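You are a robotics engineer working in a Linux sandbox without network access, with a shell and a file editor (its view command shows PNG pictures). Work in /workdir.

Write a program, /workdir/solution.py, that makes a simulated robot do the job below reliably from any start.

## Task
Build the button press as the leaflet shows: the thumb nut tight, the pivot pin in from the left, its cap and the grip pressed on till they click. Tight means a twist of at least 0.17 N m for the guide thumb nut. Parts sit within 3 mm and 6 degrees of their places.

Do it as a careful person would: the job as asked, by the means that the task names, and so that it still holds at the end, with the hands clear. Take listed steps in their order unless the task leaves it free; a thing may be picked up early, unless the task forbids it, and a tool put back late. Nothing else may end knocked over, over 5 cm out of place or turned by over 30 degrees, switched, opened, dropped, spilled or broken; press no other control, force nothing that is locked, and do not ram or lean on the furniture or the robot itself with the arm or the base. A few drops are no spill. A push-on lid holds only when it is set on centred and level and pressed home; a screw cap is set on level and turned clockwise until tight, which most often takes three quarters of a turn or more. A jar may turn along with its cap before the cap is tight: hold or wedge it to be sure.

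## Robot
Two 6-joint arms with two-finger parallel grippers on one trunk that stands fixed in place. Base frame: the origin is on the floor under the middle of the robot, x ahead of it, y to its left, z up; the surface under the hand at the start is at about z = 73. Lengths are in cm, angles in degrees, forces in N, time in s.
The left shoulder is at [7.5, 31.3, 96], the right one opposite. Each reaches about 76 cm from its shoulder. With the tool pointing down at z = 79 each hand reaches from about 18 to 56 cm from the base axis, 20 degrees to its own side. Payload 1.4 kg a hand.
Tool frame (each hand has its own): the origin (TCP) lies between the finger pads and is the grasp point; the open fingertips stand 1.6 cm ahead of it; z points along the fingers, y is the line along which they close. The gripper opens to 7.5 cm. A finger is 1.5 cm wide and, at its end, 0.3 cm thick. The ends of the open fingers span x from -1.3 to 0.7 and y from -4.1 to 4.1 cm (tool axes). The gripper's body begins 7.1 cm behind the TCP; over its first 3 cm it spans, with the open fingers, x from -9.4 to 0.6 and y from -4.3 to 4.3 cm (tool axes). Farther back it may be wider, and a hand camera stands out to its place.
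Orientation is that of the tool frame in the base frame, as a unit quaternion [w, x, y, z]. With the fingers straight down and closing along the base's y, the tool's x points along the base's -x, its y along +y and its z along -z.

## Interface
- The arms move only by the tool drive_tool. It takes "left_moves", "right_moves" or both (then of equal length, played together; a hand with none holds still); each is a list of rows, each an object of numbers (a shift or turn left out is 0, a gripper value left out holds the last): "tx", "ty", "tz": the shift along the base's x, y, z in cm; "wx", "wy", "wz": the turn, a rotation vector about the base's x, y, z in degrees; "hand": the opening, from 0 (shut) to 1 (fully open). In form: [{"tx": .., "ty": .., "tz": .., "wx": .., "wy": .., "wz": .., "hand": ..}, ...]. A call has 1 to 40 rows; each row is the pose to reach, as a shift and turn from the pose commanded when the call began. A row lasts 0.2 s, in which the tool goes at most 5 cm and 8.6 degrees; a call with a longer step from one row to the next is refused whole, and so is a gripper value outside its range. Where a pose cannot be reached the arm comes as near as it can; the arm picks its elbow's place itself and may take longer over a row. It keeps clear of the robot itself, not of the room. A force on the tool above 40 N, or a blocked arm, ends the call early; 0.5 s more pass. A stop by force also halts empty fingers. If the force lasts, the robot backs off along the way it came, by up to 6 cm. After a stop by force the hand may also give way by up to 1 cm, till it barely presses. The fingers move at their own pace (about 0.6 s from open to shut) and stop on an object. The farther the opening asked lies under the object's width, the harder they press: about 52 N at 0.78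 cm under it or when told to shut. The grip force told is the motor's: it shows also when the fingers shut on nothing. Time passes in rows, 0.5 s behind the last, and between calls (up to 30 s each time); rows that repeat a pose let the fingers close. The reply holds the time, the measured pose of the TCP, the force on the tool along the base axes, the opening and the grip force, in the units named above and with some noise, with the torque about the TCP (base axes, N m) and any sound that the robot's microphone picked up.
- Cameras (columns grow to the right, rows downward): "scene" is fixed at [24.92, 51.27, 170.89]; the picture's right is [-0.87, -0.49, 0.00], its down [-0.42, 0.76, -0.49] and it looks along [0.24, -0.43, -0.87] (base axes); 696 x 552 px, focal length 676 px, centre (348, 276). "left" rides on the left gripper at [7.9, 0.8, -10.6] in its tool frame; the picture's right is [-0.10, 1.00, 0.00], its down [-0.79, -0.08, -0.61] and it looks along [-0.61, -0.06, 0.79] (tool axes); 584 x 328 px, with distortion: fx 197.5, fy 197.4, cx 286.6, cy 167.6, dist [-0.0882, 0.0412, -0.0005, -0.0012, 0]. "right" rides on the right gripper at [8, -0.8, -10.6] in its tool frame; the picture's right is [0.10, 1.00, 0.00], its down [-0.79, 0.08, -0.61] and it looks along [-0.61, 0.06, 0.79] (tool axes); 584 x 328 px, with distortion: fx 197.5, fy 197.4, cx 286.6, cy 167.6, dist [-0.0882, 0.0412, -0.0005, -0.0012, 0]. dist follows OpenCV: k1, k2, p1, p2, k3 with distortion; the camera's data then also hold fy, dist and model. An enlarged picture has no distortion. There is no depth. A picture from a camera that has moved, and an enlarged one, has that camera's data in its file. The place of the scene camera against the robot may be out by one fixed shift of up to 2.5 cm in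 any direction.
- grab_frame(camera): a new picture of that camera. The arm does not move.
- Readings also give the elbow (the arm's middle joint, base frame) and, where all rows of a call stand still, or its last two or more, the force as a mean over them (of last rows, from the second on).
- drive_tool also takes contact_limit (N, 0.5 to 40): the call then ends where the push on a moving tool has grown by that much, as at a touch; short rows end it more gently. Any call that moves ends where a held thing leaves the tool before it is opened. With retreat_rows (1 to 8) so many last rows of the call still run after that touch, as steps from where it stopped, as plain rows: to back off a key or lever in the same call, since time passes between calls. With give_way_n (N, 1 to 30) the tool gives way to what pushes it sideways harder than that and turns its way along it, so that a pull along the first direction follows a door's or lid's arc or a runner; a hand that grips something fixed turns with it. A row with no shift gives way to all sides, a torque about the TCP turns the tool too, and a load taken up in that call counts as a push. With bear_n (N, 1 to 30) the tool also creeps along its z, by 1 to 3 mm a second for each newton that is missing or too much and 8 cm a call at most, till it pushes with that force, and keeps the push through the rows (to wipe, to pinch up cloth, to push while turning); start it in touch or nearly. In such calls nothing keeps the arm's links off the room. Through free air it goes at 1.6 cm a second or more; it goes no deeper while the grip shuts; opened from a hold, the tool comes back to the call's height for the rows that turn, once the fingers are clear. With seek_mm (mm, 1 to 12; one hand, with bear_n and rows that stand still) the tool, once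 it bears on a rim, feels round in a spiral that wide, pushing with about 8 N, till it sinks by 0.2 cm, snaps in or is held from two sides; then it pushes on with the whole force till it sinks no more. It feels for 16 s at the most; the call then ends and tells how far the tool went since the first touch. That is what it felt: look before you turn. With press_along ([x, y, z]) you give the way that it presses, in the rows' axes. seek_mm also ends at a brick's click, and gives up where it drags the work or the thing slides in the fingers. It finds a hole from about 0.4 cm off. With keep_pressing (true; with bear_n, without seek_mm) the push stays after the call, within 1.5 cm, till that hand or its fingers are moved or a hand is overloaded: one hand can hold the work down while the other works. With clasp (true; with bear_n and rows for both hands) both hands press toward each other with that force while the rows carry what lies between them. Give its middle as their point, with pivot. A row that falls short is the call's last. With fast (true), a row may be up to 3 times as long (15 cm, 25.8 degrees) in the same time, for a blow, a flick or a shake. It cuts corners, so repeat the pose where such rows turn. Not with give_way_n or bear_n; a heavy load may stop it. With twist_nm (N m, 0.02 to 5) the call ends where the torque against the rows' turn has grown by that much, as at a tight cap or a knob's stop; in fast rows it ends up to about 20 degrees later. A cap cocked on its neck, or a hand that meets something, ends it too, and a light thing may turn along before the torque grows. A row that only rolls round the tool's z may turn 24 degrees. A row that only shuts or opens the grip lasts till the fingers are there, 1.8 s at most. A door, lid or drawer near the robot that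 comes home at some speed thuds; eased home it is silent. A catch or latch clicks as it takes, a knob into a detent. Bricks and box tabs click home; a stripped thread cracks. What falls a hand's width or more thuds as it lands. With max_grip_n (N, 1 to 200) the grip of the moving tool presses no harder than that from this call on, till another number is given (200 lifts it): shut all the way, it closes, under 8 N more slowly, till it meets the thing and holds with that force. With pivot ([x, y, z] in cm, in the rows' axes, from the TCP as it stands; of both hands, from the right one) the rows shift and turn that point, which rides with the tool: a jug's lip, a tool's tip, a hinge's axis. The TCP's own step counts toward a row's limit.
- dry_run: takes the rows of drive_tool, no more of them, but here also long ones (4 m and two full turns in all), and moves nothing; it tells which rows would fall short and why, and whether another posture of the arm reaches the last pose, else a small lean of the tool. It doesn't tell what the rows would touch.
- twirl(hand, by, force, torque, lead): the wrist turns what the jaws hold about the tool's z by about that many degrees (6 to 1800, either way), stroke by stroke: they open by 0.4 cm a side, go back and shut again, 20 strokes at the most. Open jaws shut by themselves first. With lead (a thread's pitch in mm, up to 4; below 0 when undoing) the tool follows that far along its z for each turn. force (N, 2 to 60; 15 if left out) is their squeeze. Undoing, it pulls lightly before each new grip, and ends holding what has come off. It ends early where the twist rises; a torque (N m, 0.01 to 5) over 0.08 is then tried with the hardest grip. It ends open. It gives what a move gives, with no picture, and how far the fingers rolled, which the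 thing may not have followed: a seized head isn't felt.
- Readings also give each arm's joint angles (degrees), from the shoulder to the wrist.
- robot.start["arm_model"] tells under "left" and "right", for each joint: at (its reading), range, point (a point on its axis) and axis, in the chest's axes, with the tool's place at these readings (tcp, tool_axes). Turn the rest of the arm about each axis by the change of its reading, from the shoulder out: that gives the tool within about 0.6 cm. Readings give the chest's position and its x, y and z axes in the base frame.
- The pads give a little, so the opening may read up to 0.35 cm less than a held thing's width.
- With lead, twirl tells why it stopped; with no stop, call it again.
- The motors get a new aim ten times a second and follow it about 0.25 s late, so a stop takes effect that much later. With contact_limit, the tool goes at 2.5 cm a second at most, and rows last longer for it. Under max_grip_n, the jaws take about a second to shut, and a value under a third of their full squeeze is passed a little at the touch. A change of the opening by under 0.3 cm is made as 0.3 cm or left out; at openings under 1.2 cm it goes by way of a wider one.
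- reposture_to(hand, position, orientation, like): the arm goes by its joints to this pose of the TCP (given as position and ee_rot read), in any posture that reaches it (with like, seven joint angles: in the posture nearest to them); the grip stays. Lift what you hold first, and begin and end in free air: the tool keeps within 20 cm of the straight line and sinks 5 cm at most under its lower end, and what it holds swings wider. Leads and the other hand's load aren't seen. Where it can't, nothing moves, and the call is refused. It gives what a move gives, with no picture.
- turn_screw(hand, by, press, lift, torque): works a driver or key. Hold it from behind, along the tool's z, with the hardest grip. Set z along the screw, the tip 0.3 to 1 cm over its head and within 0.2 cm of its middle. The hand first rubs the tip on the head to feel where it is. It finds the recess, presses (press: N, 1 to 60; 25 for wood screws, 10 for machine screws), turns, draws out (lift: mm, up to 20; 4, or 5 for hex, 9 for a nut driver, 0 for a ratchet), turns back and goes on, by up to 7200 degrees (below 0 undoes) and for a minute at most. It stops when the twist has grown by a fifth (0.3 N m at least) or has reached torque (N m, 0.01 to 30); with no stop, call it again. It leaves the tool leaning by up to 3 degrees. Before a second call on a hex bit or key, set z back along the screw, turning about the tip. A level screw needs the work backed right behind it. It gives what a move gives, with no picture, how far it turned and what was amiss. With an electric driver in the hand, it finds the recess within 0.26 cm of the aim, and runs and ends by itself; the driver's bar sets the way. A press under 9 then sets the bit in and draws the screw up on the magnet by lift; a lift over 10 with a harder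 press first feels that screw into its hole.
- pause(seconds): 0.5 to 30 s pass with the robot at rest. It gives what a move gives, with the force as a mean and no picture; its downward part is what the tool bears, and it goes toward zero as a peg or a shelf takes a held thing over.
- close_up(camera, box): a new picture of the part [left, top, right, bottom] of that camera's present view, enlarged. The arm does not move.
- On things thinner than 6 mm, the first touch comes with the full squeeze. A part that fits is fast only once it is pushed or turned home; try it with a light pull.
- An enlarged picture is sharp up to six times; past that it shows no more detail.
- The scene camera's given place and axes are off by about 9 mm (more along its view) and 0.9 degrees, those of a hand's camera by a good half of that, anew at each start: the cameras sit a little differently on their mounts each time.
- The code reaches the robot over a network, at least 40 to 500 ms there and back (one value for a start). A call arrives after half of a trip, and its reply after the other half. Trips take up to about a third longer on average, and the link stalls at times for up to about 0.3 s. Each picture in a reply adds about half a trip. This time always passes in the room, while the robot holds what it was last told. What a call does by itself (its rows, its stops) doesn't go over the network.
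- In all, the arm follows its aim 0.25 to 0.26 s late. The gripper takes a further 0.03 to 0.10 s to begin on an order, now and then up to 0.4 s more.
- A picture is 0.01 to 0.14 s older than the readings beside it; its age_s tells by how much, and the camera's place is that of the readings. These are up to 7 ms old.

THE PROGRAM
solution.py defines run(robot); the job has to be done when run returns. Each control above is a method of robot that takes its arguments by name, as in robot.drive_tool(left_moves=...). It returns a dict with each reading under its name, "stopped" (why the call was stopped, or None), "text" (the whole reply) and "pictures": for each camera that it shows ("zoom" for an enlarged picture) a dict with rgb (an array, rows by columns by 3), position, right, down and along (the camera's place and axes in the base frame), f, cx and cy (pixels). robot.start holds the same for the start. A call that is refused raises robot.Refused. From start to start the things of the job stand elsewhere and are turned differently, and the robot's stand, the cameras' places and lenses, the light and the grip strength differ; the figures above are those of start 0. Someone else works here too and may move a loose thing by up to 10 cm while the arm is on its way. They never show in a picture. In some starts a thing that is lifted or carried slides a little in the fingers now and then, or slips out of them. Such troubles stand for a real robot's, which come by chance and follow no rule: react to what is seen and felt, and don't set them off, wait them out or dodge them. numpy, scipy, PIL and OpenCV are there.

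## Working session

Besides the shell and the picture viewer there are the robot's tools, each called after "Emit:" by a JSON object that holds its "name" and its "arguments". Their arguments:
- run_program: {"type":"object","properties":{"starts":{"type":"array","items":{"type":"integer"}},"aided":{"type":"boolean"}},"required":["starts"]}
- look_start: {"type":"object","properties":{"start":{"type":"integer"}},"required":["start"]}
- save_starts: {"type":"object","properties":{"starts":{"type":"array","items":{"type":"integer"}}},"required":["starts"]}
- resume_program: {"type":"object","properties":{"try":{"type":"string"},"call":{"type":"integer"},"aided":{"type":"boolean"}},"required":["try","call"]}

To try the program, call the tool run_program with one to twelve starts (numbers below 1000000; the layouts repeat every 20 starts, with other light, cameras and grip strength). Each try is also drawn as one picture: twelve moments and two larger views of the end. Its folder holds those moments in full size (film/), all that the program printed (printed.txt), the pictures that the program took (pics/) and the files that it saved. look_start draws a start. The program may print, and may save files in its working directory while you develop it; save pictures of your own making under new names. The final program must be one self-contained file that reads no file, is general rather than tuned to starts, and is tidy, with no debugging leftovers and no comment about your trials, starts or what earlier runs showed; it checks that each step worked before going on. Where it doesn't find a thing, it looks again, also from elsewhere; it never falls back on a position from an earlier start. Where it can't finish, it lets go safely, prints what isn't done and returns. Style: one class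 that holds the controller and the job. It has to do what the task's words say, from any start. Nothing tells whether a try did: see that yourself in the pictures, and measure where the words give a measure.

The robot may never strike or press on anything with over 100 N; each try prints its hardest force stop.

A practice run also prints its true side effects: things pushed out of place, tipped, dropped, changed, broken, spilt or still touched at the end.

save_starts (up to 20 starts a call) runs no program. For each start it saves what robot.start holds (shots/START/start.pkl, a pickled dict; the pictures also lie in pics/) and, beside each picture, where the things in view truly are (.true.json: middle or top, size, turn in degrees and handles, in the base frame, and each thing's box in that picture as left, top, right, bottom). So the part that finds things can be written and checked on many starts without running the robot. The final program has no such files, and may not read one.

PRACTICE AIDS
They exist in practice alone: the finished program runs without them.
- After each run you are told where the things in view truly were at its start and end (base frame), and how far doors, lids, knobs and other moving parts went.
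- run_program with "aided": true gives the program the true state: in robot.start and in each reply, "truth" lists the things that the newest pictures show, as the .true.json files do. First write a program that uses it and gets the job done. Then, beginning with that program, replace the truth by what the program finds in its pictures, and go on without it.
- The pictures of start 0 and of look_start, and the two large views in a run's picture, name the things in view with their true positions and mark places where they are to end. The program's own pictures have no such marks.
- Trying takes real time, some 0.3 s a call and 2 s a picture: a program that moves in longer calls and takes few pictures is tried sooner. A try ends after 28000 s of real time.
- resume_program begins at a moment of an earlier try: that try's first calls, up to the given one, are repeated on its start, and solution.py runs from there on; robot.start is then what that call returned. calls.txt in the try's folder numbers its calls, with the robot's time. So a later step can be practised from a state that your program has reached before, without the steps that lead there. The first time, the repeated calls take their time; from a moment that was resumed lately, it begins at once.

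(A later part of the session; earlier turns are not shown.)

```bash
cd /workdir; sed -n '/^def hidden/,/^def /p' src/b_vision.py | head -22; echo; sed -n '/STEP pin/,/TROUBLE/p' runs/042_start52/log.txt | grep -v "frame ok\|settle" | cut -c1-130 | head -32; echo; sed -n '/STEP lever/,/TROUBLE/p' runs/042_start55/log.txt | grep -v "frame ok\|settle" | cut -c1-130 | sed -n '10,36p'; echo;  sed -n '/STEP guide/,/TROUBLE/p' runs/042_start48/log.txt | grep -v "frame ok\|settle" | cut -c1-130 | sed -n '5,24p'
```

```text
def hidden(points, eye, solids, grow=-.015):
    """Which points have a solid between them and the eye."""
    if not len(solids) or not len(points):
        return np.zeros(len(points), bool)
    normals, points = np.float32(solids[..., :3].reshape(-1, 3).T), np.float32(points)
    room = np.float32(solids[..., 3].ravel() + grow) - points @ normals
    rate = (np.float32(eye) - points) @ normals
    t = (room / np.where(np.abs(rate) < 1e-9, np.float32(1e-9), rate)).reshape(len(points), len(solids), -1)
    entering = rate.reshape(t.shape) <= -1e-9
    return (np.where(entering, t, 0).max(2) < np.where(entering, 1, t).min(2)).any(1)


def contour(shape, eye):

[#734 t=1207 real=1185 cpu=145] STEP pin
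[#734 t=1207 real=1185 cpu=145] plan pin left 20 None
   v331 pin loose 0.59 [-0.16  0.09 -0.48]
   v332 pin loose 0.61 [-0.04  0.06 -0.01]
   v333 left held True 0.72 [ 0.05  0.07 -0.  ] [-0.01 -0.27 -0.09]
[#746 t=1225 real=1194 cpu=146] take left pin True gap 1.86 [-13.  40.  85.  36.   2.   2.]
   v335 left held True 0.76 [ 0.02  0.01 -0.02] [0.   0.21 0.01]
   v337 right held True 0.59 [ 0.02 -0.03 -0.02] [ 0.    0.15 -0.45]
   v339 left held True 0.77 [-0.01  0.01  0.02] [0.03 0.05 0.1 ]
   v341 right held True 0.59 [ 0.01 -0.02 -0.01] [ 0.01  0.06 -0.11]
   #768 rock [-0.02 -0.06  4.76] -> [-0.05 -0.08  4.07 -0.09  0.31 -0.27] lag [-0.5 -0.6 -0.7 -1.2] [ 0.2  0.9  0.5 -0. ]
[#768 t=1251 real=1221 cpu=147] enter ['left'] None
   #769 lower [-0.05 -0.08  4.07] -> [ 0.7  -0.81  0.8  -1.23 -0.78 -0.26] lag [-0.5 -0.6 -0.7 -1.2] [ 0.2  0.9  0.5 -0. ]
   #770 rock [ 0.7  -0.81  0.8 ] -> [ 0.84 -0.26  0.37 -0.09 -1.65 -0.18] lag [-0.5 -0.6 -0.7 -1.2] [ 0.2  0.9  0.5 -0. ]
   #771 lower [ 0.84 -0.26  0.37] -> [ 0.75 -0.22 -0.29 -0.18 -0.87  0.28] lag [-0.5 -0.6 -0.7 -1.2] [ 0.2  0.9  0.5 -0. ]
[#771 t=1259 real=1239 cpu=147] lower ['left'] True
   v342 left frame FAILED 0.45 [0. 0. 0. 0. 0. 0.]
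   v343 left frame FAILED 0.45 [0. 0. 0. 0. 0. 0.]
   v344 left held True 0.52 [ 0.01 -0.03  0.  ] [ 0.    0.01 -0.23]
   v346 right held True 0.57 [ 0.01 -0.32  0.14] [ 0.19  0.05 -3.58]
[#779 t=1265 real=1251 cpu=149] leave ['left'] None
   v348 right focus pin True 0.59 [-0.02  0.03  0.9  -1.01 -1.35 -0.  ]
   v350 right focus pin True 0.57 [-0.04  0.03  0.88 -0.95 -1.59 -0.  ]
[#785 t=1270 real=1257 cpu=151] see_seated ['pin'] False
[#785 t=1270 real=1257 cpu=151] TROUBLE pin the pin does not sit well
[#791 t=1284 real=1268 cpu=153] STEP pin
   v356 right focus pin True 0.64 [-0.05  0.02  0.87 -0.77 -1.71 -0.  ]
   v358 right focus pin True 0.55 [-0.05  0.    0.87 -0.83 -1.63 -0.  ]
[#798 t=1296 real=1276 cpu=156] see_seated ['pin'] False
[#807 t=1321 real=1293 cpu=157] retake ['pin'] left
   v361 left held True 0.78 [-0.01 -0.02  0.03] [ 0.   -0.1   0.32]
   v363 right held True 0.63 [ 0.01 -0.06 -0.03] [ 0.02  0.14 -0.26]

   v307 lever loose 0.85 [ 0.15  0.15 -0.42]
   v308 lever loose 0.85 [-0.06 -0.11  0.1 ]
   v309 right held True 0.52 [ 0.19 -0.19 -0.67] [-1.14 -1.24 -0.37]
[#739 t=1283 real=1224 cpu=122] take right lever True gap 1.65 [-22.  38. 107.  34.  25.  84.]
   v311 right held True 0.70 [-0.01 -0.11 -0.24] [ 0.08 -0.62  0.31]
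   v313 left held True 0.80 [-0.    0.02 -0.03] [ 1.15 -0.05 -0.1 ]
   v315 right held True 0.72 [ 0.01 -0.01 -0.01] [ 0.01 -0.2   0.04]
   v317 left held True 0.81 [-0.   -0.01 -0.01] [ 0.09 -0.04 -0.02]
   #760 put_lever [ 0.07 -0.02  2.92] -> [ 0.32  0.33  2.3   2.15 -0.33 -0.44] lag [-0.6 -1.8 -0.3 -2.1] [0.4 0.5 0.6 0.4]
   v319 right held True 0.74 [0.01 0.07 0.21] [ 1.74 -0.2  -0.  ]
   v321 left held True 0.73 [0.   0.04 0.01] [ 0.68 -0.01 -0.07]
   v323 right held True 0.78 [0.   0.01 0.02] [ 0.11 -0.11  0.02]
   v325 left held True 0.81 [0.   0.03 0.01] [ 0.26 -0.03 -0.05]
   #779 put_lever [-0.08  0.05  2.8 ] -> [-0.72  0.37  2.42  2.    2.17  0.68] lag [-0.5 -2.1 -0.7 -2.1] [0.5 0.1 0.4 0.2]
   v327 right held True 0.78 [-0.06  0.02  0.1 ] [ 0.72 -0.02  0.05]
   v329 left held True 0.80 [ 0.01 -0.01  0.05] [ 0.25 -0.02 -0.07]
   v331 right held True 0.77 [ 0. -0. -0.] [ 0.01 -0.01  0.  ]
   v333 left held True 0.81 [ 0.   -0.03  0.  ] [ 0.   -0.03 -0.02]
   #795 put_lever [-0.18  0.03  2.91] -> [ 0.29  0.11  2.35  1.9  -0.29 -0.15] lag [-0.5 -2.2 -0.4 -2. ] [ 0.5 -0.2  0.5 -0. ]
   v335 right held True 0.74 [0.01 0.02 0.06] [ 0.53 -0.05  0.04]
   v337 left held True 0.82 [0.   0.   0.04] [ 0.3  -0.03 -0.05]
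   #802 put_lever [0.05 0.02 2.86] -> [-0.75  0.5   2.45  2.44  1.97  0.79] lag [-0.5 -2.2 -0.4 -2. ] [ 0.5 -0.2  0.5 -0. ]
[#803 t=1360 real=1313 cpu=126] TROUBLE lever the lever does not go into the fork
[#819 t=1383 real=1331 cpu=129] STEP lever
[#819 t=1383 real=1331 cpu=129] plan lever right 25 None
   v346 lever loose 0.79 [ 0.37  0.01 -0.4 ]
   v347 lever loose 0.77 [-0.08  0.01  0.11]

   v223 right held True 0.57 [-0.14 -0.01  0.06] [-0.23  0.25 -0.11]
[#471 t=622 real=635 cpu=118] take right guide True gap 4.38 [-22.  57.  83.  63.   9. -21.]
   v225 right held True 0.74 [0.07 0.   0.  ] [-0.01 -0.04 -0.02]
   v227 left held True 0.69 [-0.06 -0.01  0.16] [-0.59 -0.08 -0.09]
   v229 right held True 0.73 [-0.03 -0.01  0.01] [-0.01 -0.08 -0.08]
   v231 left held True 0.71 [-0.03  0.01  0.07] [-0.01 -0.11 -0.05]
   v233 right held True 0.74 [-0.05 -0.03 -0.01] [-0.02 -0.08  0.07]
   v235 left held True 0.66 [-0.    0.02  0.03] [0.03 0.1  0.11]
   v237 right held True 0.78 [-0.  0.  0.] [ 0.01  0.05 -0.  ]
   v239 left held True 0.74 [-0.01  0.    0.01] [ 0.03  0.03 -0.02]
   #508 rock [-0.09 -0.1   1.97] -> [ 0.17 -0.25  0.98 -0.68 -1.05 -0.27] lag [-0.6 -1.7 -0.7 -0.8] [0.4 0.4 0.5 0.4]
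[#508 t=660 real=674 cpu=120] enter ['right'] None
   #509 lower [ 0.17 -0.25  0.98] -> [ 0.11 -0.26 -0.1  -0.35  0.24 -0.05] lag [-0.6 -1.7 -0.7 -0.8] [0.4 0.4 0.5 0.4]
[#509 t=661 real=675 cpu=120] lower ['right'] True
   v241 right held True 0.74 [-0.   -0.    0.01] [ 0.   -0.16 -0.03]
   v243 left held True 0.75 [ 0.01  0.01 -0.05] [ 0.14  0.43 -0.01]
[#513 t=661 real=678 cpu=121] leave TROUBLE the guide is beside its place
[#532 t=691 real=706 cpu=125] STEP guide
[#532 t=691 real=706 cpu=125] plan guide right 10 None
   v255 guide loose 0.48 [-0.23  0.15  0.03]
```

```bash
cd /workdir; wc -l src/*; cat src/a_space.py
```

```text
   251 src/a_space.py
   307 src/b_vision.py
   260 src/c_things.py
   613 src/d_core.py
   262 src/e_find.py
   438 src/f_parts.py
   148 src/g_haul.py
   294 src/h_job.py
  2573 total
"""Builds the button press of the leaflet with two arms. Lengths in cm, angles in degrees, forces in N."""
from collections import namedtuple
from itertools import product

import cv2
import numpy as np
from scipy.ndimage import grey_opening, minimum_filter1d
from scipy.spatial import ConvexHull
from scipy.spatial.transform import Rotation

# ---------------------------------------------------------------- poses

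X, Y, Z = np.eye(3)


def unit(v):
    v = np.asarray(v, float)
    return v / np.maximum(np.linalg.norm(v, axis=-1, keepdims=True), 1e-12)


def turn(axis, degrees):
    """Rotation matrices about the axis of that number."""
    a = np.radians(np.asarray(degrees, float))
    i, j = (axis + 1) % 3, (axis + 2) % 3
    R = np.zeros(a.shape + (3, 3))
    R[..., axis, axis] = 1
    R[..., i, i] = R[..., j, j] = np.cos(a)
    R[..., j, i] = np.sin(a)
    R[..., i, j] = -np.sin(a)
    return R


def pose(R=np.eye(3), p=(0, 0, 0)):
    R, p = np.asarray(R, float), np.asarray(p, float)
    T = np.zeros(np.broadcast_shapes(R.shape[:-2], p.shape[:-1]) + (4, 4))
    T[..., :3, :3], T[..., :3, 3], T[..., 3, 3] = R, p, 1
    return T


def shift(*p):
    return pose(p=p[0] if len(p) == 1 else p)


def inverse(T):
    R = np.swapaxes(T[..., :3, :3], -1, -2)
    return pose(R, -(R @ T[..., :3, 3:])[..., 0])


def apply(T, points):
    """Points carried by a pose; many poses give one set of points each."""
    points = np.asarray(points, float)
    return points @ np.swapaxes(T[..., :3, :3], -1, -2) + (T[..., :3, 3] if points.ndim == 1 else T[..., None, :3, 3])


def rotvec(R):
    return Rotation.from_matrix(R).as_rotvec(degrees=True)


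def rotation(v):
    return Rotation.from_rotvec(v, degrees=True).as_matrix()


def nudge(T, d):
    """The pose moved by a shift and a turn in its own axes."""
    return T @ pose(rotation(d[..., 3:]), d[..., :3])


def between(A, B):
    """The nudge that takes A to B."""
    D = inverse(A) @ B
    return np.concatenate([D[..., :3, 3], rotvec(D[..., :3, :3])], -1)


def blend(A, B, count):
    """Poses on the straight way from A to B, without A."""
    return nudge(A, np.arange(1, count + 1)[:, None] / count * between(A, B))


def along(z, at=(0, 0, 0)):
    """A pose whose z axis is the given one."""
    z = unit(z)
    x = unit(np.cross(Y if abs(z[1]) < .9 else -Z, z))
    return pose(np.array([x, np.cross(z, x), z]).T, at)


def heading(v):
    return np.degrees(np.arctan2(v[..., 1], v[..., 0]))


def angle(a, b):
    return np.degrees(np.arccos(np.clip((unit(a) * unit(b)).sum(-1), -1, 1)))


def nearest(points, others):
    """Each point's distance to the nearest of the others."""
    return np.linalg.norm(points[:, None] - np.array(others), axis=2).min(1)


def wrap(degrees):
    return (degrees + 180) % 360 - 180


# ---------------------------------------------------------------- the arms

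SIDE = {'left': 1, 'right': -1}
OTHER = {'left': 'right', 'right': 'left'}
LOWEST = np.array([-147., -87, 3, -87, -87, -117])
HIGHEST = np.array([147., 117, 174, 87, 87, 117])
STIFFNESS = np.array([80., 80, 80, 10, 10, 10])
UPPER_ARM, FOREARM, FOREARM_OFFSET, ELBOW_BEND, WRIST_LINK = 26.4, 25.224, 6., 13.761, 7.4
WRIST_TO_TOOL = np.array([4.4, 0, 16.63])
FINGERS_DOWN = np.diag([-1., 1, -1])
FULL_GAP = 7.5
SWEEP = np.array([1, 1, 1, .6, .5, .3])  # how far each joint swings the hand


def arm_base(hand):
    return np.array([6, 30 * SIDE[hand], 96.])


def chain(hand, q):
    """Tool pose, shoulder, elbow, end of the forearm and wrist for joint angles."""
    a = np.radians(q)
    out = np.stack([np.cos(a[..., 0]), np.sin(a[..., 0]), 0 * a[..., 0]], -1)

    def link(pitch):
        return np.sin(pitch)[..., None] * out + np.cos(pitch)[..., None] * Z

    pitch = a[..., 1:4].sum(-1)
    shoulder = arm_base(hand) + 2 * out
    elbow = shoulder + UPPER_ARM * link(a[..., 1])
    cuff = elbow + FOREARM * link(a[..., 1] + a[..., 2] - np.radians(ELBOW_BEND))
    wrist = cuff + WRIST_LINK * link(pitch)
    R = turn(2, q[..., 0]) @ turn(1, np.degrees(pitch) - 180) @ turn(0, q[..., 4]) @ turn(2, q[..., 5]) @ FINGERS_DOWN
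    return pose(R, wrist + R @ WRIST_TO_TOOL), shoulder, elbow, cuff, wrist


def forward(hand, q):
    return chain(hand, np.asarray(q, float))[0]


def joints_for(hand, T):
    """Joint angles for tool poses, and the degrees left to the nearest limit (below 0: out of reach)."""
    R = T[..., :3, :3]
    wrist = T[..., :3, 3] - R @ WRIST_TO_TOOL - arm_base(hand)
    swing = heading(wrist)
    M = turn(2, -swing) @ R @ FINGERS_DOWN
    pitch = np.arctan2(M[..., 0, 2], M[..., 2, 2])
    out = np.hypot(wrist[..., 0], wrist[..., 1]) - 2 + WRIST_LINK * np.sin(pitch)
    up = wrist[..., 2] + WRIST_LINK * np.cos(pitch)
    cos = (out ** 2 + up ** 2 - UPPER_ARM ** 2 - FOREARM ** 2) / (2 * UPPER_ARM * FOREARM)
    bend = np.arccos(np.clip(cos, -1, 1))
    lift = np.degrees(np.arctan2(out, up) - np.arctan2(FOREARM * np.sin(bend), UPPER_ARM + FOREARM * np.cos(bend)))
    elbow = np.degrees(bend) + ELBOW_BEND
    q = np.stack([swing, lift, elbow, np.degrees(pitch) + 180 - lift - elbow,
                  -np.degrees(np.arcsin(np.clip(M[..., 1, 2], -1, 1))),
                  np.degrees(np.arctan2(M[..., 1, 0], M[..., 1, 1]))], -1)
    spare = np.minimum(q - LOWEST, HIGHEST - q).min(-1)
    return q, np.minimum(spare, np.where(cos > 1, -10 - 100 * (cos - 1), (np.degrees(bend) - 18) / 2))


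def jacobian(hand, q, point):
    """Motion of a point of the tool (cm, then degrees) for one degree of each joint."""
    T, shoulder, elbow, cuff, wrist = chain(hand, q)
    R = turn(2, q[0])
    axes = np.array([Z, R[:, 1], R[:, 1], R[:, 1], R @ turn(1, q[1:4].sum() - 180)[:, 0], -T[:3, 2]])
    arms = apply(T, point) - np.array([arm_base(hand), shoulder, elbow, cuff, wrist, wrist])
    return np.r_[np.radians(np.cross(axes, arms)).T, axes.T]


def give(hand, q, point, force, torque=(0, 0, 0)):
    """Degrees by which the joints' aims must lead so that a point of the tool pushes with that force."""
    J = jacobian(hand, q, point)
    return np.degrees((np.degrees(J[:3]).T @ force / 100 + J[3:].T @ torque) / STIFFNESS)


def tool_axes(yaw, tilt, roll=0):
    """Fingers down, tilted forward toward the heading yaw, and rolled about themselves."""
    return turn(2, yaw) @ turn(1, -np.asarray(tilt, float)) @ turn(2, roll) @ FINGERS_DOWN


FINGER = np.array([  # z, lowest x, thickness
    (1.6, -.6, .35), (1.1, -1.05, .42), (.5, -1.6, .52), (-.4, -2.45, .68), (-1.4, -3.4, .85),
    (-2.6, -4.65, 1.45), (-3.9, -6, 2.1), (-5.2, -7.35, 2.7), (-6.5, -8.7, 3.3)])
FINGER_EDGE = .65


def hand_balls(hand, gap):
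    """Balls that cover a hand: middle in tool axes, radius, and the spare room that counts as ample."""
    rows = [(x, side * (gap / 2 + y), z, .05 + .06 * (1.6 - z), .1 + .15 * (1.6 - z))
            for z, low, thick in FINGER for x in np.linspace(low, FINGER_EDGE, 2 + int(-low / 1.6))
            for y in (0, thick) for side in (-1, 1)]
    rows += [(x, y, z, .5, 1.2) for x in np.linspace(-9.4, .6, 5) for y in np.linspace(-4.3, 4.3, 5) for z in (-7.1, -10.1)]
    rows += [(-4.4, 0, z, 4, 1.5) for z in (-12, -15, -18)]
    rows += [(x, .09 * x * SIDE[hand], -12.4, 1, 1) for x in np.linspace(0, 7, 6)]
    return np.array(rows + [(8.7, .8 * SIDE[hand], -11.7, 2.1, 1)])


def arm_balls(hand, q):
    """Middles of the balls that cover the arm's links, from the shoulder out; each has the radius LINK_RADIUS."""
    _, shoulder, elbow, cuff, wrist = chain(hand, q)
    crook = elbow - FOREARM_OFFSET * (turn(2, q[..., 0]) @ turn(1, q[..., 1:3].sum(-1)))[..., 0]
    outward = (turn(2, q[..., 0]) @ turn(1, q[..., 1:4].sum(-1) - 180))[..., 0]
    return np.stack([shoulder + (elbow - shoulder) * f for f in np.linspace(0, 1, 6)]
                    + [crook + (cuff - crook) * f for f in np.linspace(0, 1, 6)] + [wrist, wrist + 4.5 * outward], -2)


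LINK_RADIUS = 4.8

# ---------------------------------------------------------------- obstacles

Box = namedtuple('Box', 'pose half round')


def box_of(x, y, z, rounding=0.):
    low, high = np.array([x, y, z], float).T
    return Box(shift((low + high) / 2), (high - low) / 2, rounding)


def post(radius, z, x=0., y=0.):
    return box_of((x - radius, x + radius), (y - radius, y + radius), z, radius)


def bar(a, b, radius):
    return Box(along(b - a, (a + b) / 2), np.array([radius, radius, np.linalg.norm(b - a) / 2 + radius]), radius)


TRUNK = [box_of((-30, 16), (-44, 44), (50, 90.5)), post(3.5, (90, 170), -5), box_of((-18, 10), (-12, 12), (137, 170))]


def boxes_at(T, boxes):
    return [b._replace(pose=T @ b.pose) for b in boxes]


def distance(points, boxes, far=9.):
    """Signed distance of points to the nearest box, up to far."""
    flat = points.reshape(-1, 3).astype(np.float32)
    best = np.full(len(flat), far, np.float32)
    columns = np.ascontiguousarray(flat.T)
    for b in boxes:
        middle, reach = b.pose[:3, 3], np.abs(b.pose[:3, :3]) @ b.half + far
        near = np.flatnonzero((np.abs(columns - np.float32(middle)[:, None]) < reach[:, None]).all(0))
        if len(near):
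            local = np.float32(b.pose[:3, :3].T) @ (columns[:, near] - np.float32(middle)[:, None])
            x, y, z = np.abs(local) - np.float32(b.half - [b.round, b.round, 0])[:, None]
            side = np.hypot(np.maximum(x, 0), np.maximum(y, 0)) + np.minimum(np.maximum(x, y), 0) - np.float32(b.round)
            d = np.hypot(np.maximum(side, 0), np.maximum(z, 0)) + np.minimum(np.maximum(side, z), 0)
            best[near] = np.minimum(best[near], d)
    return best.reshape(points.shape[:-1])
```

```bash
cd /workdir; cat src/c_things.py
```

```text
# ---------------------------------------------------------------- the press and its parts
# Frame axes: origin on the table under the ram, x to the right and y to the back of the press.

TABLE, TABLE_FRONT = 73., 30.
WORK_AREA = np.array([(x, y, TABLE) for x in range(32, 75, 2) for y in range(-60, 43, 2)])
WOOD = (-9, 12.5), (-6, 14.5), (.38, 3.5)
PLATE = (-4.5, 10), (-3.5, 13), (3.5, 5.7)
ARM = (-1.95, 1.95), (-2.1, 7.37), (14.5, 17.5)
CHEEK = (.89, 1.95), (3.62, 7.37), (17.5, 24.2)
STOP = (-.89, .89), (4.35, 7.37), (17.5, 21.73)
COLUMN = (-1.95, 1.95), (7.25, 12.5), (5.7, 17.5)
PIVOT = np.array([0, 5.5, 22.87])
STUD = np.array([6.64, 0, 7.85])
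DOWEL = np.array([8.83, 0, 6.68])
FRAME_MIDDLE = np.array([1.75, 4.25, 0])


def frame_shape():
    (_, side), (nose, _), (under, top) = ARM
    (slot, _), (front, back), (_, crown) = CHEEK
    deck, (near, far) = PLATE[2][1], COLUMN[1]
    shapes = [brick(*PLATE), block(*np.array(WOOD) + [.06, -.06]), block(*ARM), block(*STOP),
              wire([(-side, front, top), (-side, nose, top), (side, nose, top), (side, front, top)]),
              wire([(-side, near - .5, under), (-side, nose, under), (side, nose, under), (side, near - .5, under)]),
              wire(loop(*STOP[:2], STOP[2][1])), ring(1.04, (0, 0, top)), ring(.64, (0, 0, deck)),
              hull([(x, y, z) for x in (.1 - side, side - .1) for y, z in
                    [(near + .1, deck), (far - .1, deck), (far - .5, 13.5), (9.8, top - .7), (near + .1, top)]])]
    shapes += [lathe([(r, deck), (r, at[2])], (at[0], 0, 0)) for r, at in ((.27, STUD), (.3, DOWEL))]
    for s in (-1, 1):
        x = sorted((s * slot, s * side))
        shapes += [block(x, *CHEEK[1:]), wire(loop(x, CHEEK[1], crown)),
                   wire([(s * side, nose, under), (s * side, nose, top)]),
                   wire([(x[0], front, crown), (x[0], front, top), (x[1], front, top), (x[1], front, crown)]),
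                   wire([(s * side, back, top), (s * side, back, crown)]),
                   wire([(s * slot, back, STOP[2][1]), (s * slot, back, crown)]),
                   ring(.44, PIVOT + s * side * X, X), ring(.44, PIVOT + s * slot * X, X),
                   rod((s * (side - .5), near + .5, deck + .5), (s * (side - .5), near + .5, 12), .5)]
    x, y, z = np.array(WOOD) + [.3, -.3]
    for level in z:
        corners = loop(x, y, level)
        shapes += [rod(a, b, .3) for a, b in zip(corners, corners[1:])]
    return join(*shapes)


FRAME_SHAPE = frame_shape()
FRAME_BOXES = [box_of(*WOOD), box_of(*PLATE), box_of(*ARM), box_of(*COLUMN), box_of(ARM[0], *CHEEK[1:]),
               post(.3, (5.7, STUD[2]), STUD[0]), post(.3, (5.7, DOWEL[2]), DOWEL[0])]

# A part's origin is its leading end: it goes to its seat along its own -z, the last depth cm inside something.
# width is what the fingers close on, and the fingertips stay above hold (in the part's z).
Part = namedtuple('Part', 'shape boxes height width hold seat depth spins')


def turned_part(profile, rings, posts, width, hold, seat, depth, smooth=False):
    shape = join(lathe(profile, smooth=smooth), *[ring(r, (0, 0, z)) for r, z in rings])
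    return Part(shape, [post(r, z) for r, *z in posts], profile[-1][1], width, (0, 0, hold), seat, depth, None)


PARTS = {
    'die': turned_part([(.6, 0), (.6, 1.1), (1.2, 1.1), (1.2, 2.47), (1.05, 2.7)], [(.85, 2.71)],
                       [(.6, 0, 1.1), (1.2, 1.1, 2.7)], 2.4, 1.35, shift(0, 0, 4.6), 1.1),
    'guide': Part(join(brick((-3.8, 3.1), (-2.2, 2.2), (0, .54), .15), brick((-3.8, -3.09), (-2.2, 2.2), (.54, 2.16), .15),
                       ring(.38, (0, 0, .54)), ring(.38, (2.2, 0, .54))),
                  [box_of((-3.8, 3.1), (-2.2, 2.2), (0, .54)), box_of((-3.8, -3.09), (-2.2, 2.2), (0, 2.16))],
                  2.16, 4.4, (-3.35, 0, .3), shift(STUD[0], 0, 5.7), 2.15, (0, 180)),
    'nut': turned_part([(.64, 0), (.64, .75), (1.265, .75), (1.265, 1.8), (1.17, 1.9)], [(.43, 1.91), (.33, -.01)],
                       [(.64, 0, .75), (1.265, .75, 1.9)], 2.53, .65, shift(STUD[0], 0, 6.24), 1.61),
    'bush': turned_part([(.9, 0), (.99, .1), (.99, 2.88), (1.4, 2.88), (1.4, 3.51), (1.325, 3.6)], [(.85, 3.61), (.75, -.01)],
                        [(1, 0, 2.88), (1.4, 2.88, 3.6)], 2.8, 2.2, shift(0, 0, 14.62), 2.88),
    'spring': Part(coil(.97, .26, [0, .55, 6.45, 7], [.11, .13, 2.27, 2.29]), [post(1.1, (0, 2.4))],
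                   2.4, 2.2, (0, 0, .6), shift(0, 0, 18.22), 0., None),
    'ram': turned_part([(.54, 0), (.695, .2), (.695, 9), (1.3, 9), (1.3, 9.88), (1.2, 10)], [],
                       [(.7, 0, 9), (1.3, 9, 10)], 2.6, 8.5, shift(0, 0, 11.62), 9.),
    'lever': Part(join(brick((-.8, .8), (-7.76, 1.8), (0, 2), .2), ring(.46, (.8, 0, 1), X), ring(.46, (-.8, 0, 1), X),
                       lathe([(.49, 7.76), (.49, 16.83), (.36, 17)], (0, 0, 1), -Y)),
                  [box_of((-.8, .8), (-7.76, 1.8), (0, 2)), box_of((-.5, .5), (-17, -7.76), (.5, 1.5))],
                  2., 1.6, (0, -5.2, .45), shift(0, PIVOT[1], 21.8), 2.4, (90, -90)),
    'pin': turned_part([(.32, 0), (.4, .1), (.4, 5), (1.01, 5), (1.01, 6.29), (.9, 6.4)], [],
                       [(.4, 0, 5), (1.01, 5, 6.4)], 2.02, 5.15, along(-X, PIVOT + 3.05 * X), 5.),
    'cap': turned_part([(1.01, 0), (1.01, 1), (1, 1.45), (.8, 1.7)], [(.85, 1.71), (.42, -.01)], [(1.01, 0, 1.7)],
                       2.02, .3, along(X, PIVOT + 1.95 * X), 1.1, True),
    'grip': turned_part([(1.09, 0), (1.09, 4.03), (1.5, 4.86), (1.65, 5.54), (1.39, 6.61), (.58, 7.2)], [(.52, -.01)],
                        [(1.09, 0, 4.2), (1.6, 4.2, 7.2)], 2.18, 1.9, along(-Y, PIVOT - 13 * Y), 4., True)}

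KNOB = PARTS['grip']._replace(width=3.3, hold=(0, 0, 4.4))  # the grip, held by its ball
PINCH = np.array([0, 0, .8])
MOST_LEAD = 9.6  # degrees; with a joint's aim farther ahead, the arm counts as blocked
FINGERTIP = np.array([0, 0, 1.6])
FIRM_TWIST = .3  # N m

# A stance is the x and y of the frame's middle and its heading; at home both hands reach every seat.
HOME, HOME_SPREAD = np.array([47., -9, -85]), np.array([3.5, 6, 8])
STANCE_CM = np.array([1, 1, .2])
BASE_RIM = wire(loop(*WOOD[:2], 2), 2.5)['edges'][:, :3]
FEET = np.array(loop((-7.5, 11), (-4.5, 13), 0)[:4])
FRAME_WEIGHT, FRICTION, PAYLOAD = 25., .9, 14.
FOOT_LOADS = np.array([(FRAME_WEIGHT, *loads) for loads in product((0, 1.5, 3, 5.5, 8), repeat=4)
                       if 0 <= FRAME_WEIGHT - sum(loads) <= PAYLOAD])
GRASP_BEARS = np.array([1.6, .45, 1.6])  # N m about the tool's axes
HAUL_GRASPS = np.array([pose(tool_axes(spin, tilt), at) for tilt in range(-20, 81, 10)
                        for at, spins in (((0, 5.5, 21), (0, 90, 180, -90)), ((0, .2, 15.8), (90, -90))) for spin in spins])
BASE_HOLDS = np.array([pose(tool_axes(spin, tilt, roll), (x, y, WOOD[2][1])) @ shift(-FINGERTIP) for spin in range(0, 181, 30)
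                       for x, y in ((-7, -4.5), (-2, -4.8), (6, -4.8), (11, -4.8)) for tilt in (0, 15, 30) for roll in (-45, 0, 45)])

TILT = dict(die=-30, guide=-25, nut=0, pin=20, cap=20)  # liked between the tool's z and the part's -z
LIFT = dict(die=2., pin=3.3)  # out of the die block
RELEASE = dict(bush=.9, nut=1.6)  # height over the seat at which the fingers open
SQUEEZE = dict(spring=10)
ENTRY = dict(die=(.2, 10), guide=(.1, -6), nut=(.1, -8), bush=(.3, 10), pin=(.12, 10),
             cap=(.12, -10))  # cm short of the middle and degrees of lean with which a part first touches
ENTERED = dict(nut=.3, cap=.3)
DRIFT = {**dict.fromkeys(PARTS, (.12, .12, .5, 1.5, 1.5, .01)), 'guide': (.12, .12, .5, 1.5, 1.5, 2),
         'spring': (.4, .4, .1, .3, .3, .01), 'lever': (.08, .15, .3, 1.5, 1, 2.5),
         'grip': (.3, .1, .5, 1.5, 2, .01)}  # by how much a part that was left at its seat may be off, in its own axes
SEATED_BELOW, SEATED_WITHIN = dict(nut=.9, grip=1.), dict(spring=.55, grip=1.)  # where more than 3 mm off will do for a time
REST_TURNS = dict(guide=range(0, 360, 45), lever=range(-60, 61, 30), grip=range(-60, 61, 30))
DETOUR = 2.  # cost of setting a part down on the way

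BLOCK_SIZE = (-8.5, 8.5), (-3, 3), (0, 3.2)
BLOCK_HOLES = np.array([(x, 0, 4.5) for x in (0, -5.5, 5.5)])
PARTS['block'] = Part(brick(*BLOCK_SIZE), [box_of(*BLOCK_SIZE)], 3.2, 6., (0, 0, 0), None, 0., (0,))
STEPS = 'die', 'guide', 'nut', 'bush', 'spring', 'ram', 'lever', 'pin', 'cap', 'grip'
LIKELY, SURE = .42, .62  # scores of a match
TALLEST = 10.  # of the loose things
BUSY = .006  # clutter that bare table does not reach
IN_BLOCK = dict(die=2.08, pin=.8)  # height at which they stand in the die block
TINT = dict(block='yellow', bush='yellow', nut='yellow', lever='red', cap='black', grip='black')  # all others are grey


def frame_at(stances, level):
    at = np.concatenate([stances[..., :2], 0 * stances[..., 2:] + level], -1)
    return pose(turn(2, stances[..., 2]), at) @ shift(-FRAME_MIDDLE)


def stance_of(T):
    return np.r_[apply(T, FRAME_MIDDLE)[:2], heading(T[:3, 0])]


def stance_gap(start, end):
    gap = end - start
    return np.concatenate([gap[..., :2], wrap(gap[..., 2:])], -1)


def finger_shape(gap):
    """The fingers and their rail as solids, in tool axes."""
    tip, knee, root = FINGER[[0, 4, -1]]
    return join(*[hull([(x, side * (gap / 2 + y), z) for z, low, thick in ends for x in (low, FINGER_EDGE) for y in (0, thick)])
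                  for side in (-1, 1) for ends in ((tip, knee), (knee, root))], block((-9.4, .6), (-4.3, 4.3), (-10, -7)))


def finger_edges(gap):
    """The fingers' outline as their own camera sees it."""
    lines = [([(.65, .308, 1.4), (.65, .761, -1.114), (.65, 2.082, -4.25)], .15), ([(.65, .06, 1.6), (.65, .26, 1.6)], .03),
             ([(-.548, 0, 1.4), (-1.829, .011, 0), (-4.49, .192, -3)], .15)]
    return join(*[wire((np.array(line) + gap / 2 * Y) * [1, side, 1], step) for side in (-1, 1) for line, step in lines])


def grasp_poses(part, tilts, spins):
    """Tool poses in a part's axes: tilted from its -z toward the heading spin."""
    lean = np.sin(np.radians(tilts))
    R = tool_axes(spins, tilts)
    far_end = min(part.height - part.hold[2] - .25, 1.7)
    rise = np.where(np.abs(tilts) <= 90, .62 * np.abs(lean), far_end + (.62 - far_end) * np.abs(lean))
    tip = np.array(part.hold) + rise[..., None] * Z + .7 * lean[..., None] * turn(2, spins)[..., 0]
    return pose(R, tip - 1.6 * R[..., 2])


TILTS = np.r_[-180:-100:10., -100:100:5., 100:180:10.]


def grasp_table(part):
    """A part's grasps by kind; grasps of one kind differ only by a turn that leaves the part the same."""
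    spins = part.spins
    grasps = grasp_poses(part, *np.meshgrid(TILTS, np.arange(-180, 180, 10.) if spins is None else spins, indexing='ij'))
    return grasps if spins is None else grasps.reshape(-1, 1, 4, 4)


GRASPS = {name: grasp_table(part) for name, part in PARTS.items()}


def corners_of(boxes):
    signs = np.array([(x, y, z) for x in (-1, 1) for y in (-1, 0, 1) for z in (-1, 1)])
    return np.vstack([apply(box.pose, signs * box.half) for box in boxes])


def middle_of(name):
    corners = corners_of(PARTS[name].boxes)
    return (corners.min(0) + corners.max(0)) / 2


def size_of(name):
    return np.ptp(corners_of(PARTS[name].boxes), axis=0).max()


def core_of(name):
    """Points inside a part; of the lever, inside its painted bar."""
    steps = np.array(np.meshgrid(*[np.linspace(-.6, .6, 4)] * 3)).reshape(3, -1).T
    return np.vstack([apply(box.pose, steps * box.half) for box in PARTS[name].boxes[:1 if name == 'lever' else 2]])


def rests_of(name):
    """The poses in which a part rests with its middle over the origin; it is laid out in the first."""
    part, rests = PARTS[name], []
    weight = np.average([box.pose[:3, 3] for box in part.boxes], 0, [box.half.prod() for box in part.boxes])
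    for axis in (0,) if part.spins is None else (0, 1):
        R = turn(axis, np.arange(360))
        points = corners_of(part.boxes) if name == 'spring' else contour(part.shape, 999 * np.eye(3)[axis])[:, :3]
        height = ((weight - points) @ R[:, 2].T).max(0)
        steady = (height == minimum_filter1d(height, 21, mode='wrap')) & (height < 6.5)
        rests += [shift((R[a] @ (weight - middle_of(name))) * [1, 1, 0] + height[a] * Z) @ pose(R[a]) @ shift(-weight)
                  for a in np.flatnonzero(steady) if (a <= 180 or part.spins) and (a or not axis)]
    if name in ('lever', 'spring'):  # these are the same when turned over
        return [rest for rest in rests if rest[[0, 2], 2].min() > -.5]
    return rests[1:] + rests[:1] if name == 'grip' else rests


RESTS = {name: rests_of(name) for name in PARTS}


def on_table(points, margin=0):
    """Which points lie where the work may be."""
    return (np.abs(points[:, :2] - [53, -12]) < np.add([29, 54], margin)).all(1)


def scale_of(view):
    """About how many pixels a cm of the table takes in a view."""
    return view['f'] * max(-view['camera'][2, 2], .5) / (view['camera'][2, 3] - TABLE)


def is_round(name, T):
    """Whether a part at T looks the same from all sides."""
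    return PARTS[name].spins is None and abs(T[2, 2]) > .9


def swung(T, middle, degrees):
    """The pose turned about the upright through a point of it."""
    centre = apply(T, middle)
    return shift(centre) @ pose(turn(2, degrees)) @ shift(-centre) @ T


def levelled(T, seen):
    """The pose T, slid over the table and turned about the upright to where it was seen."""
    R = turn(2, rotvec(seen[:3, :3] @ T[:3, :3].T)[2]) @ T[:3, :3]
    return pose(R, [*seen[:2, 3], T[2, 3]])


def level_trust(T, cm, degrees):
    """Trust in the pose of a thing that rests on something level."""
    R = np.kron(np.eye(2), T[:3, :3])
    return R.T @ trust_of(cm, cm, .12, .3, .3, degrees) @ R


class Trouble(Exception):
    """A step did not work."""


class Lost(Trouble):
    """A thing is not where it was."""
```

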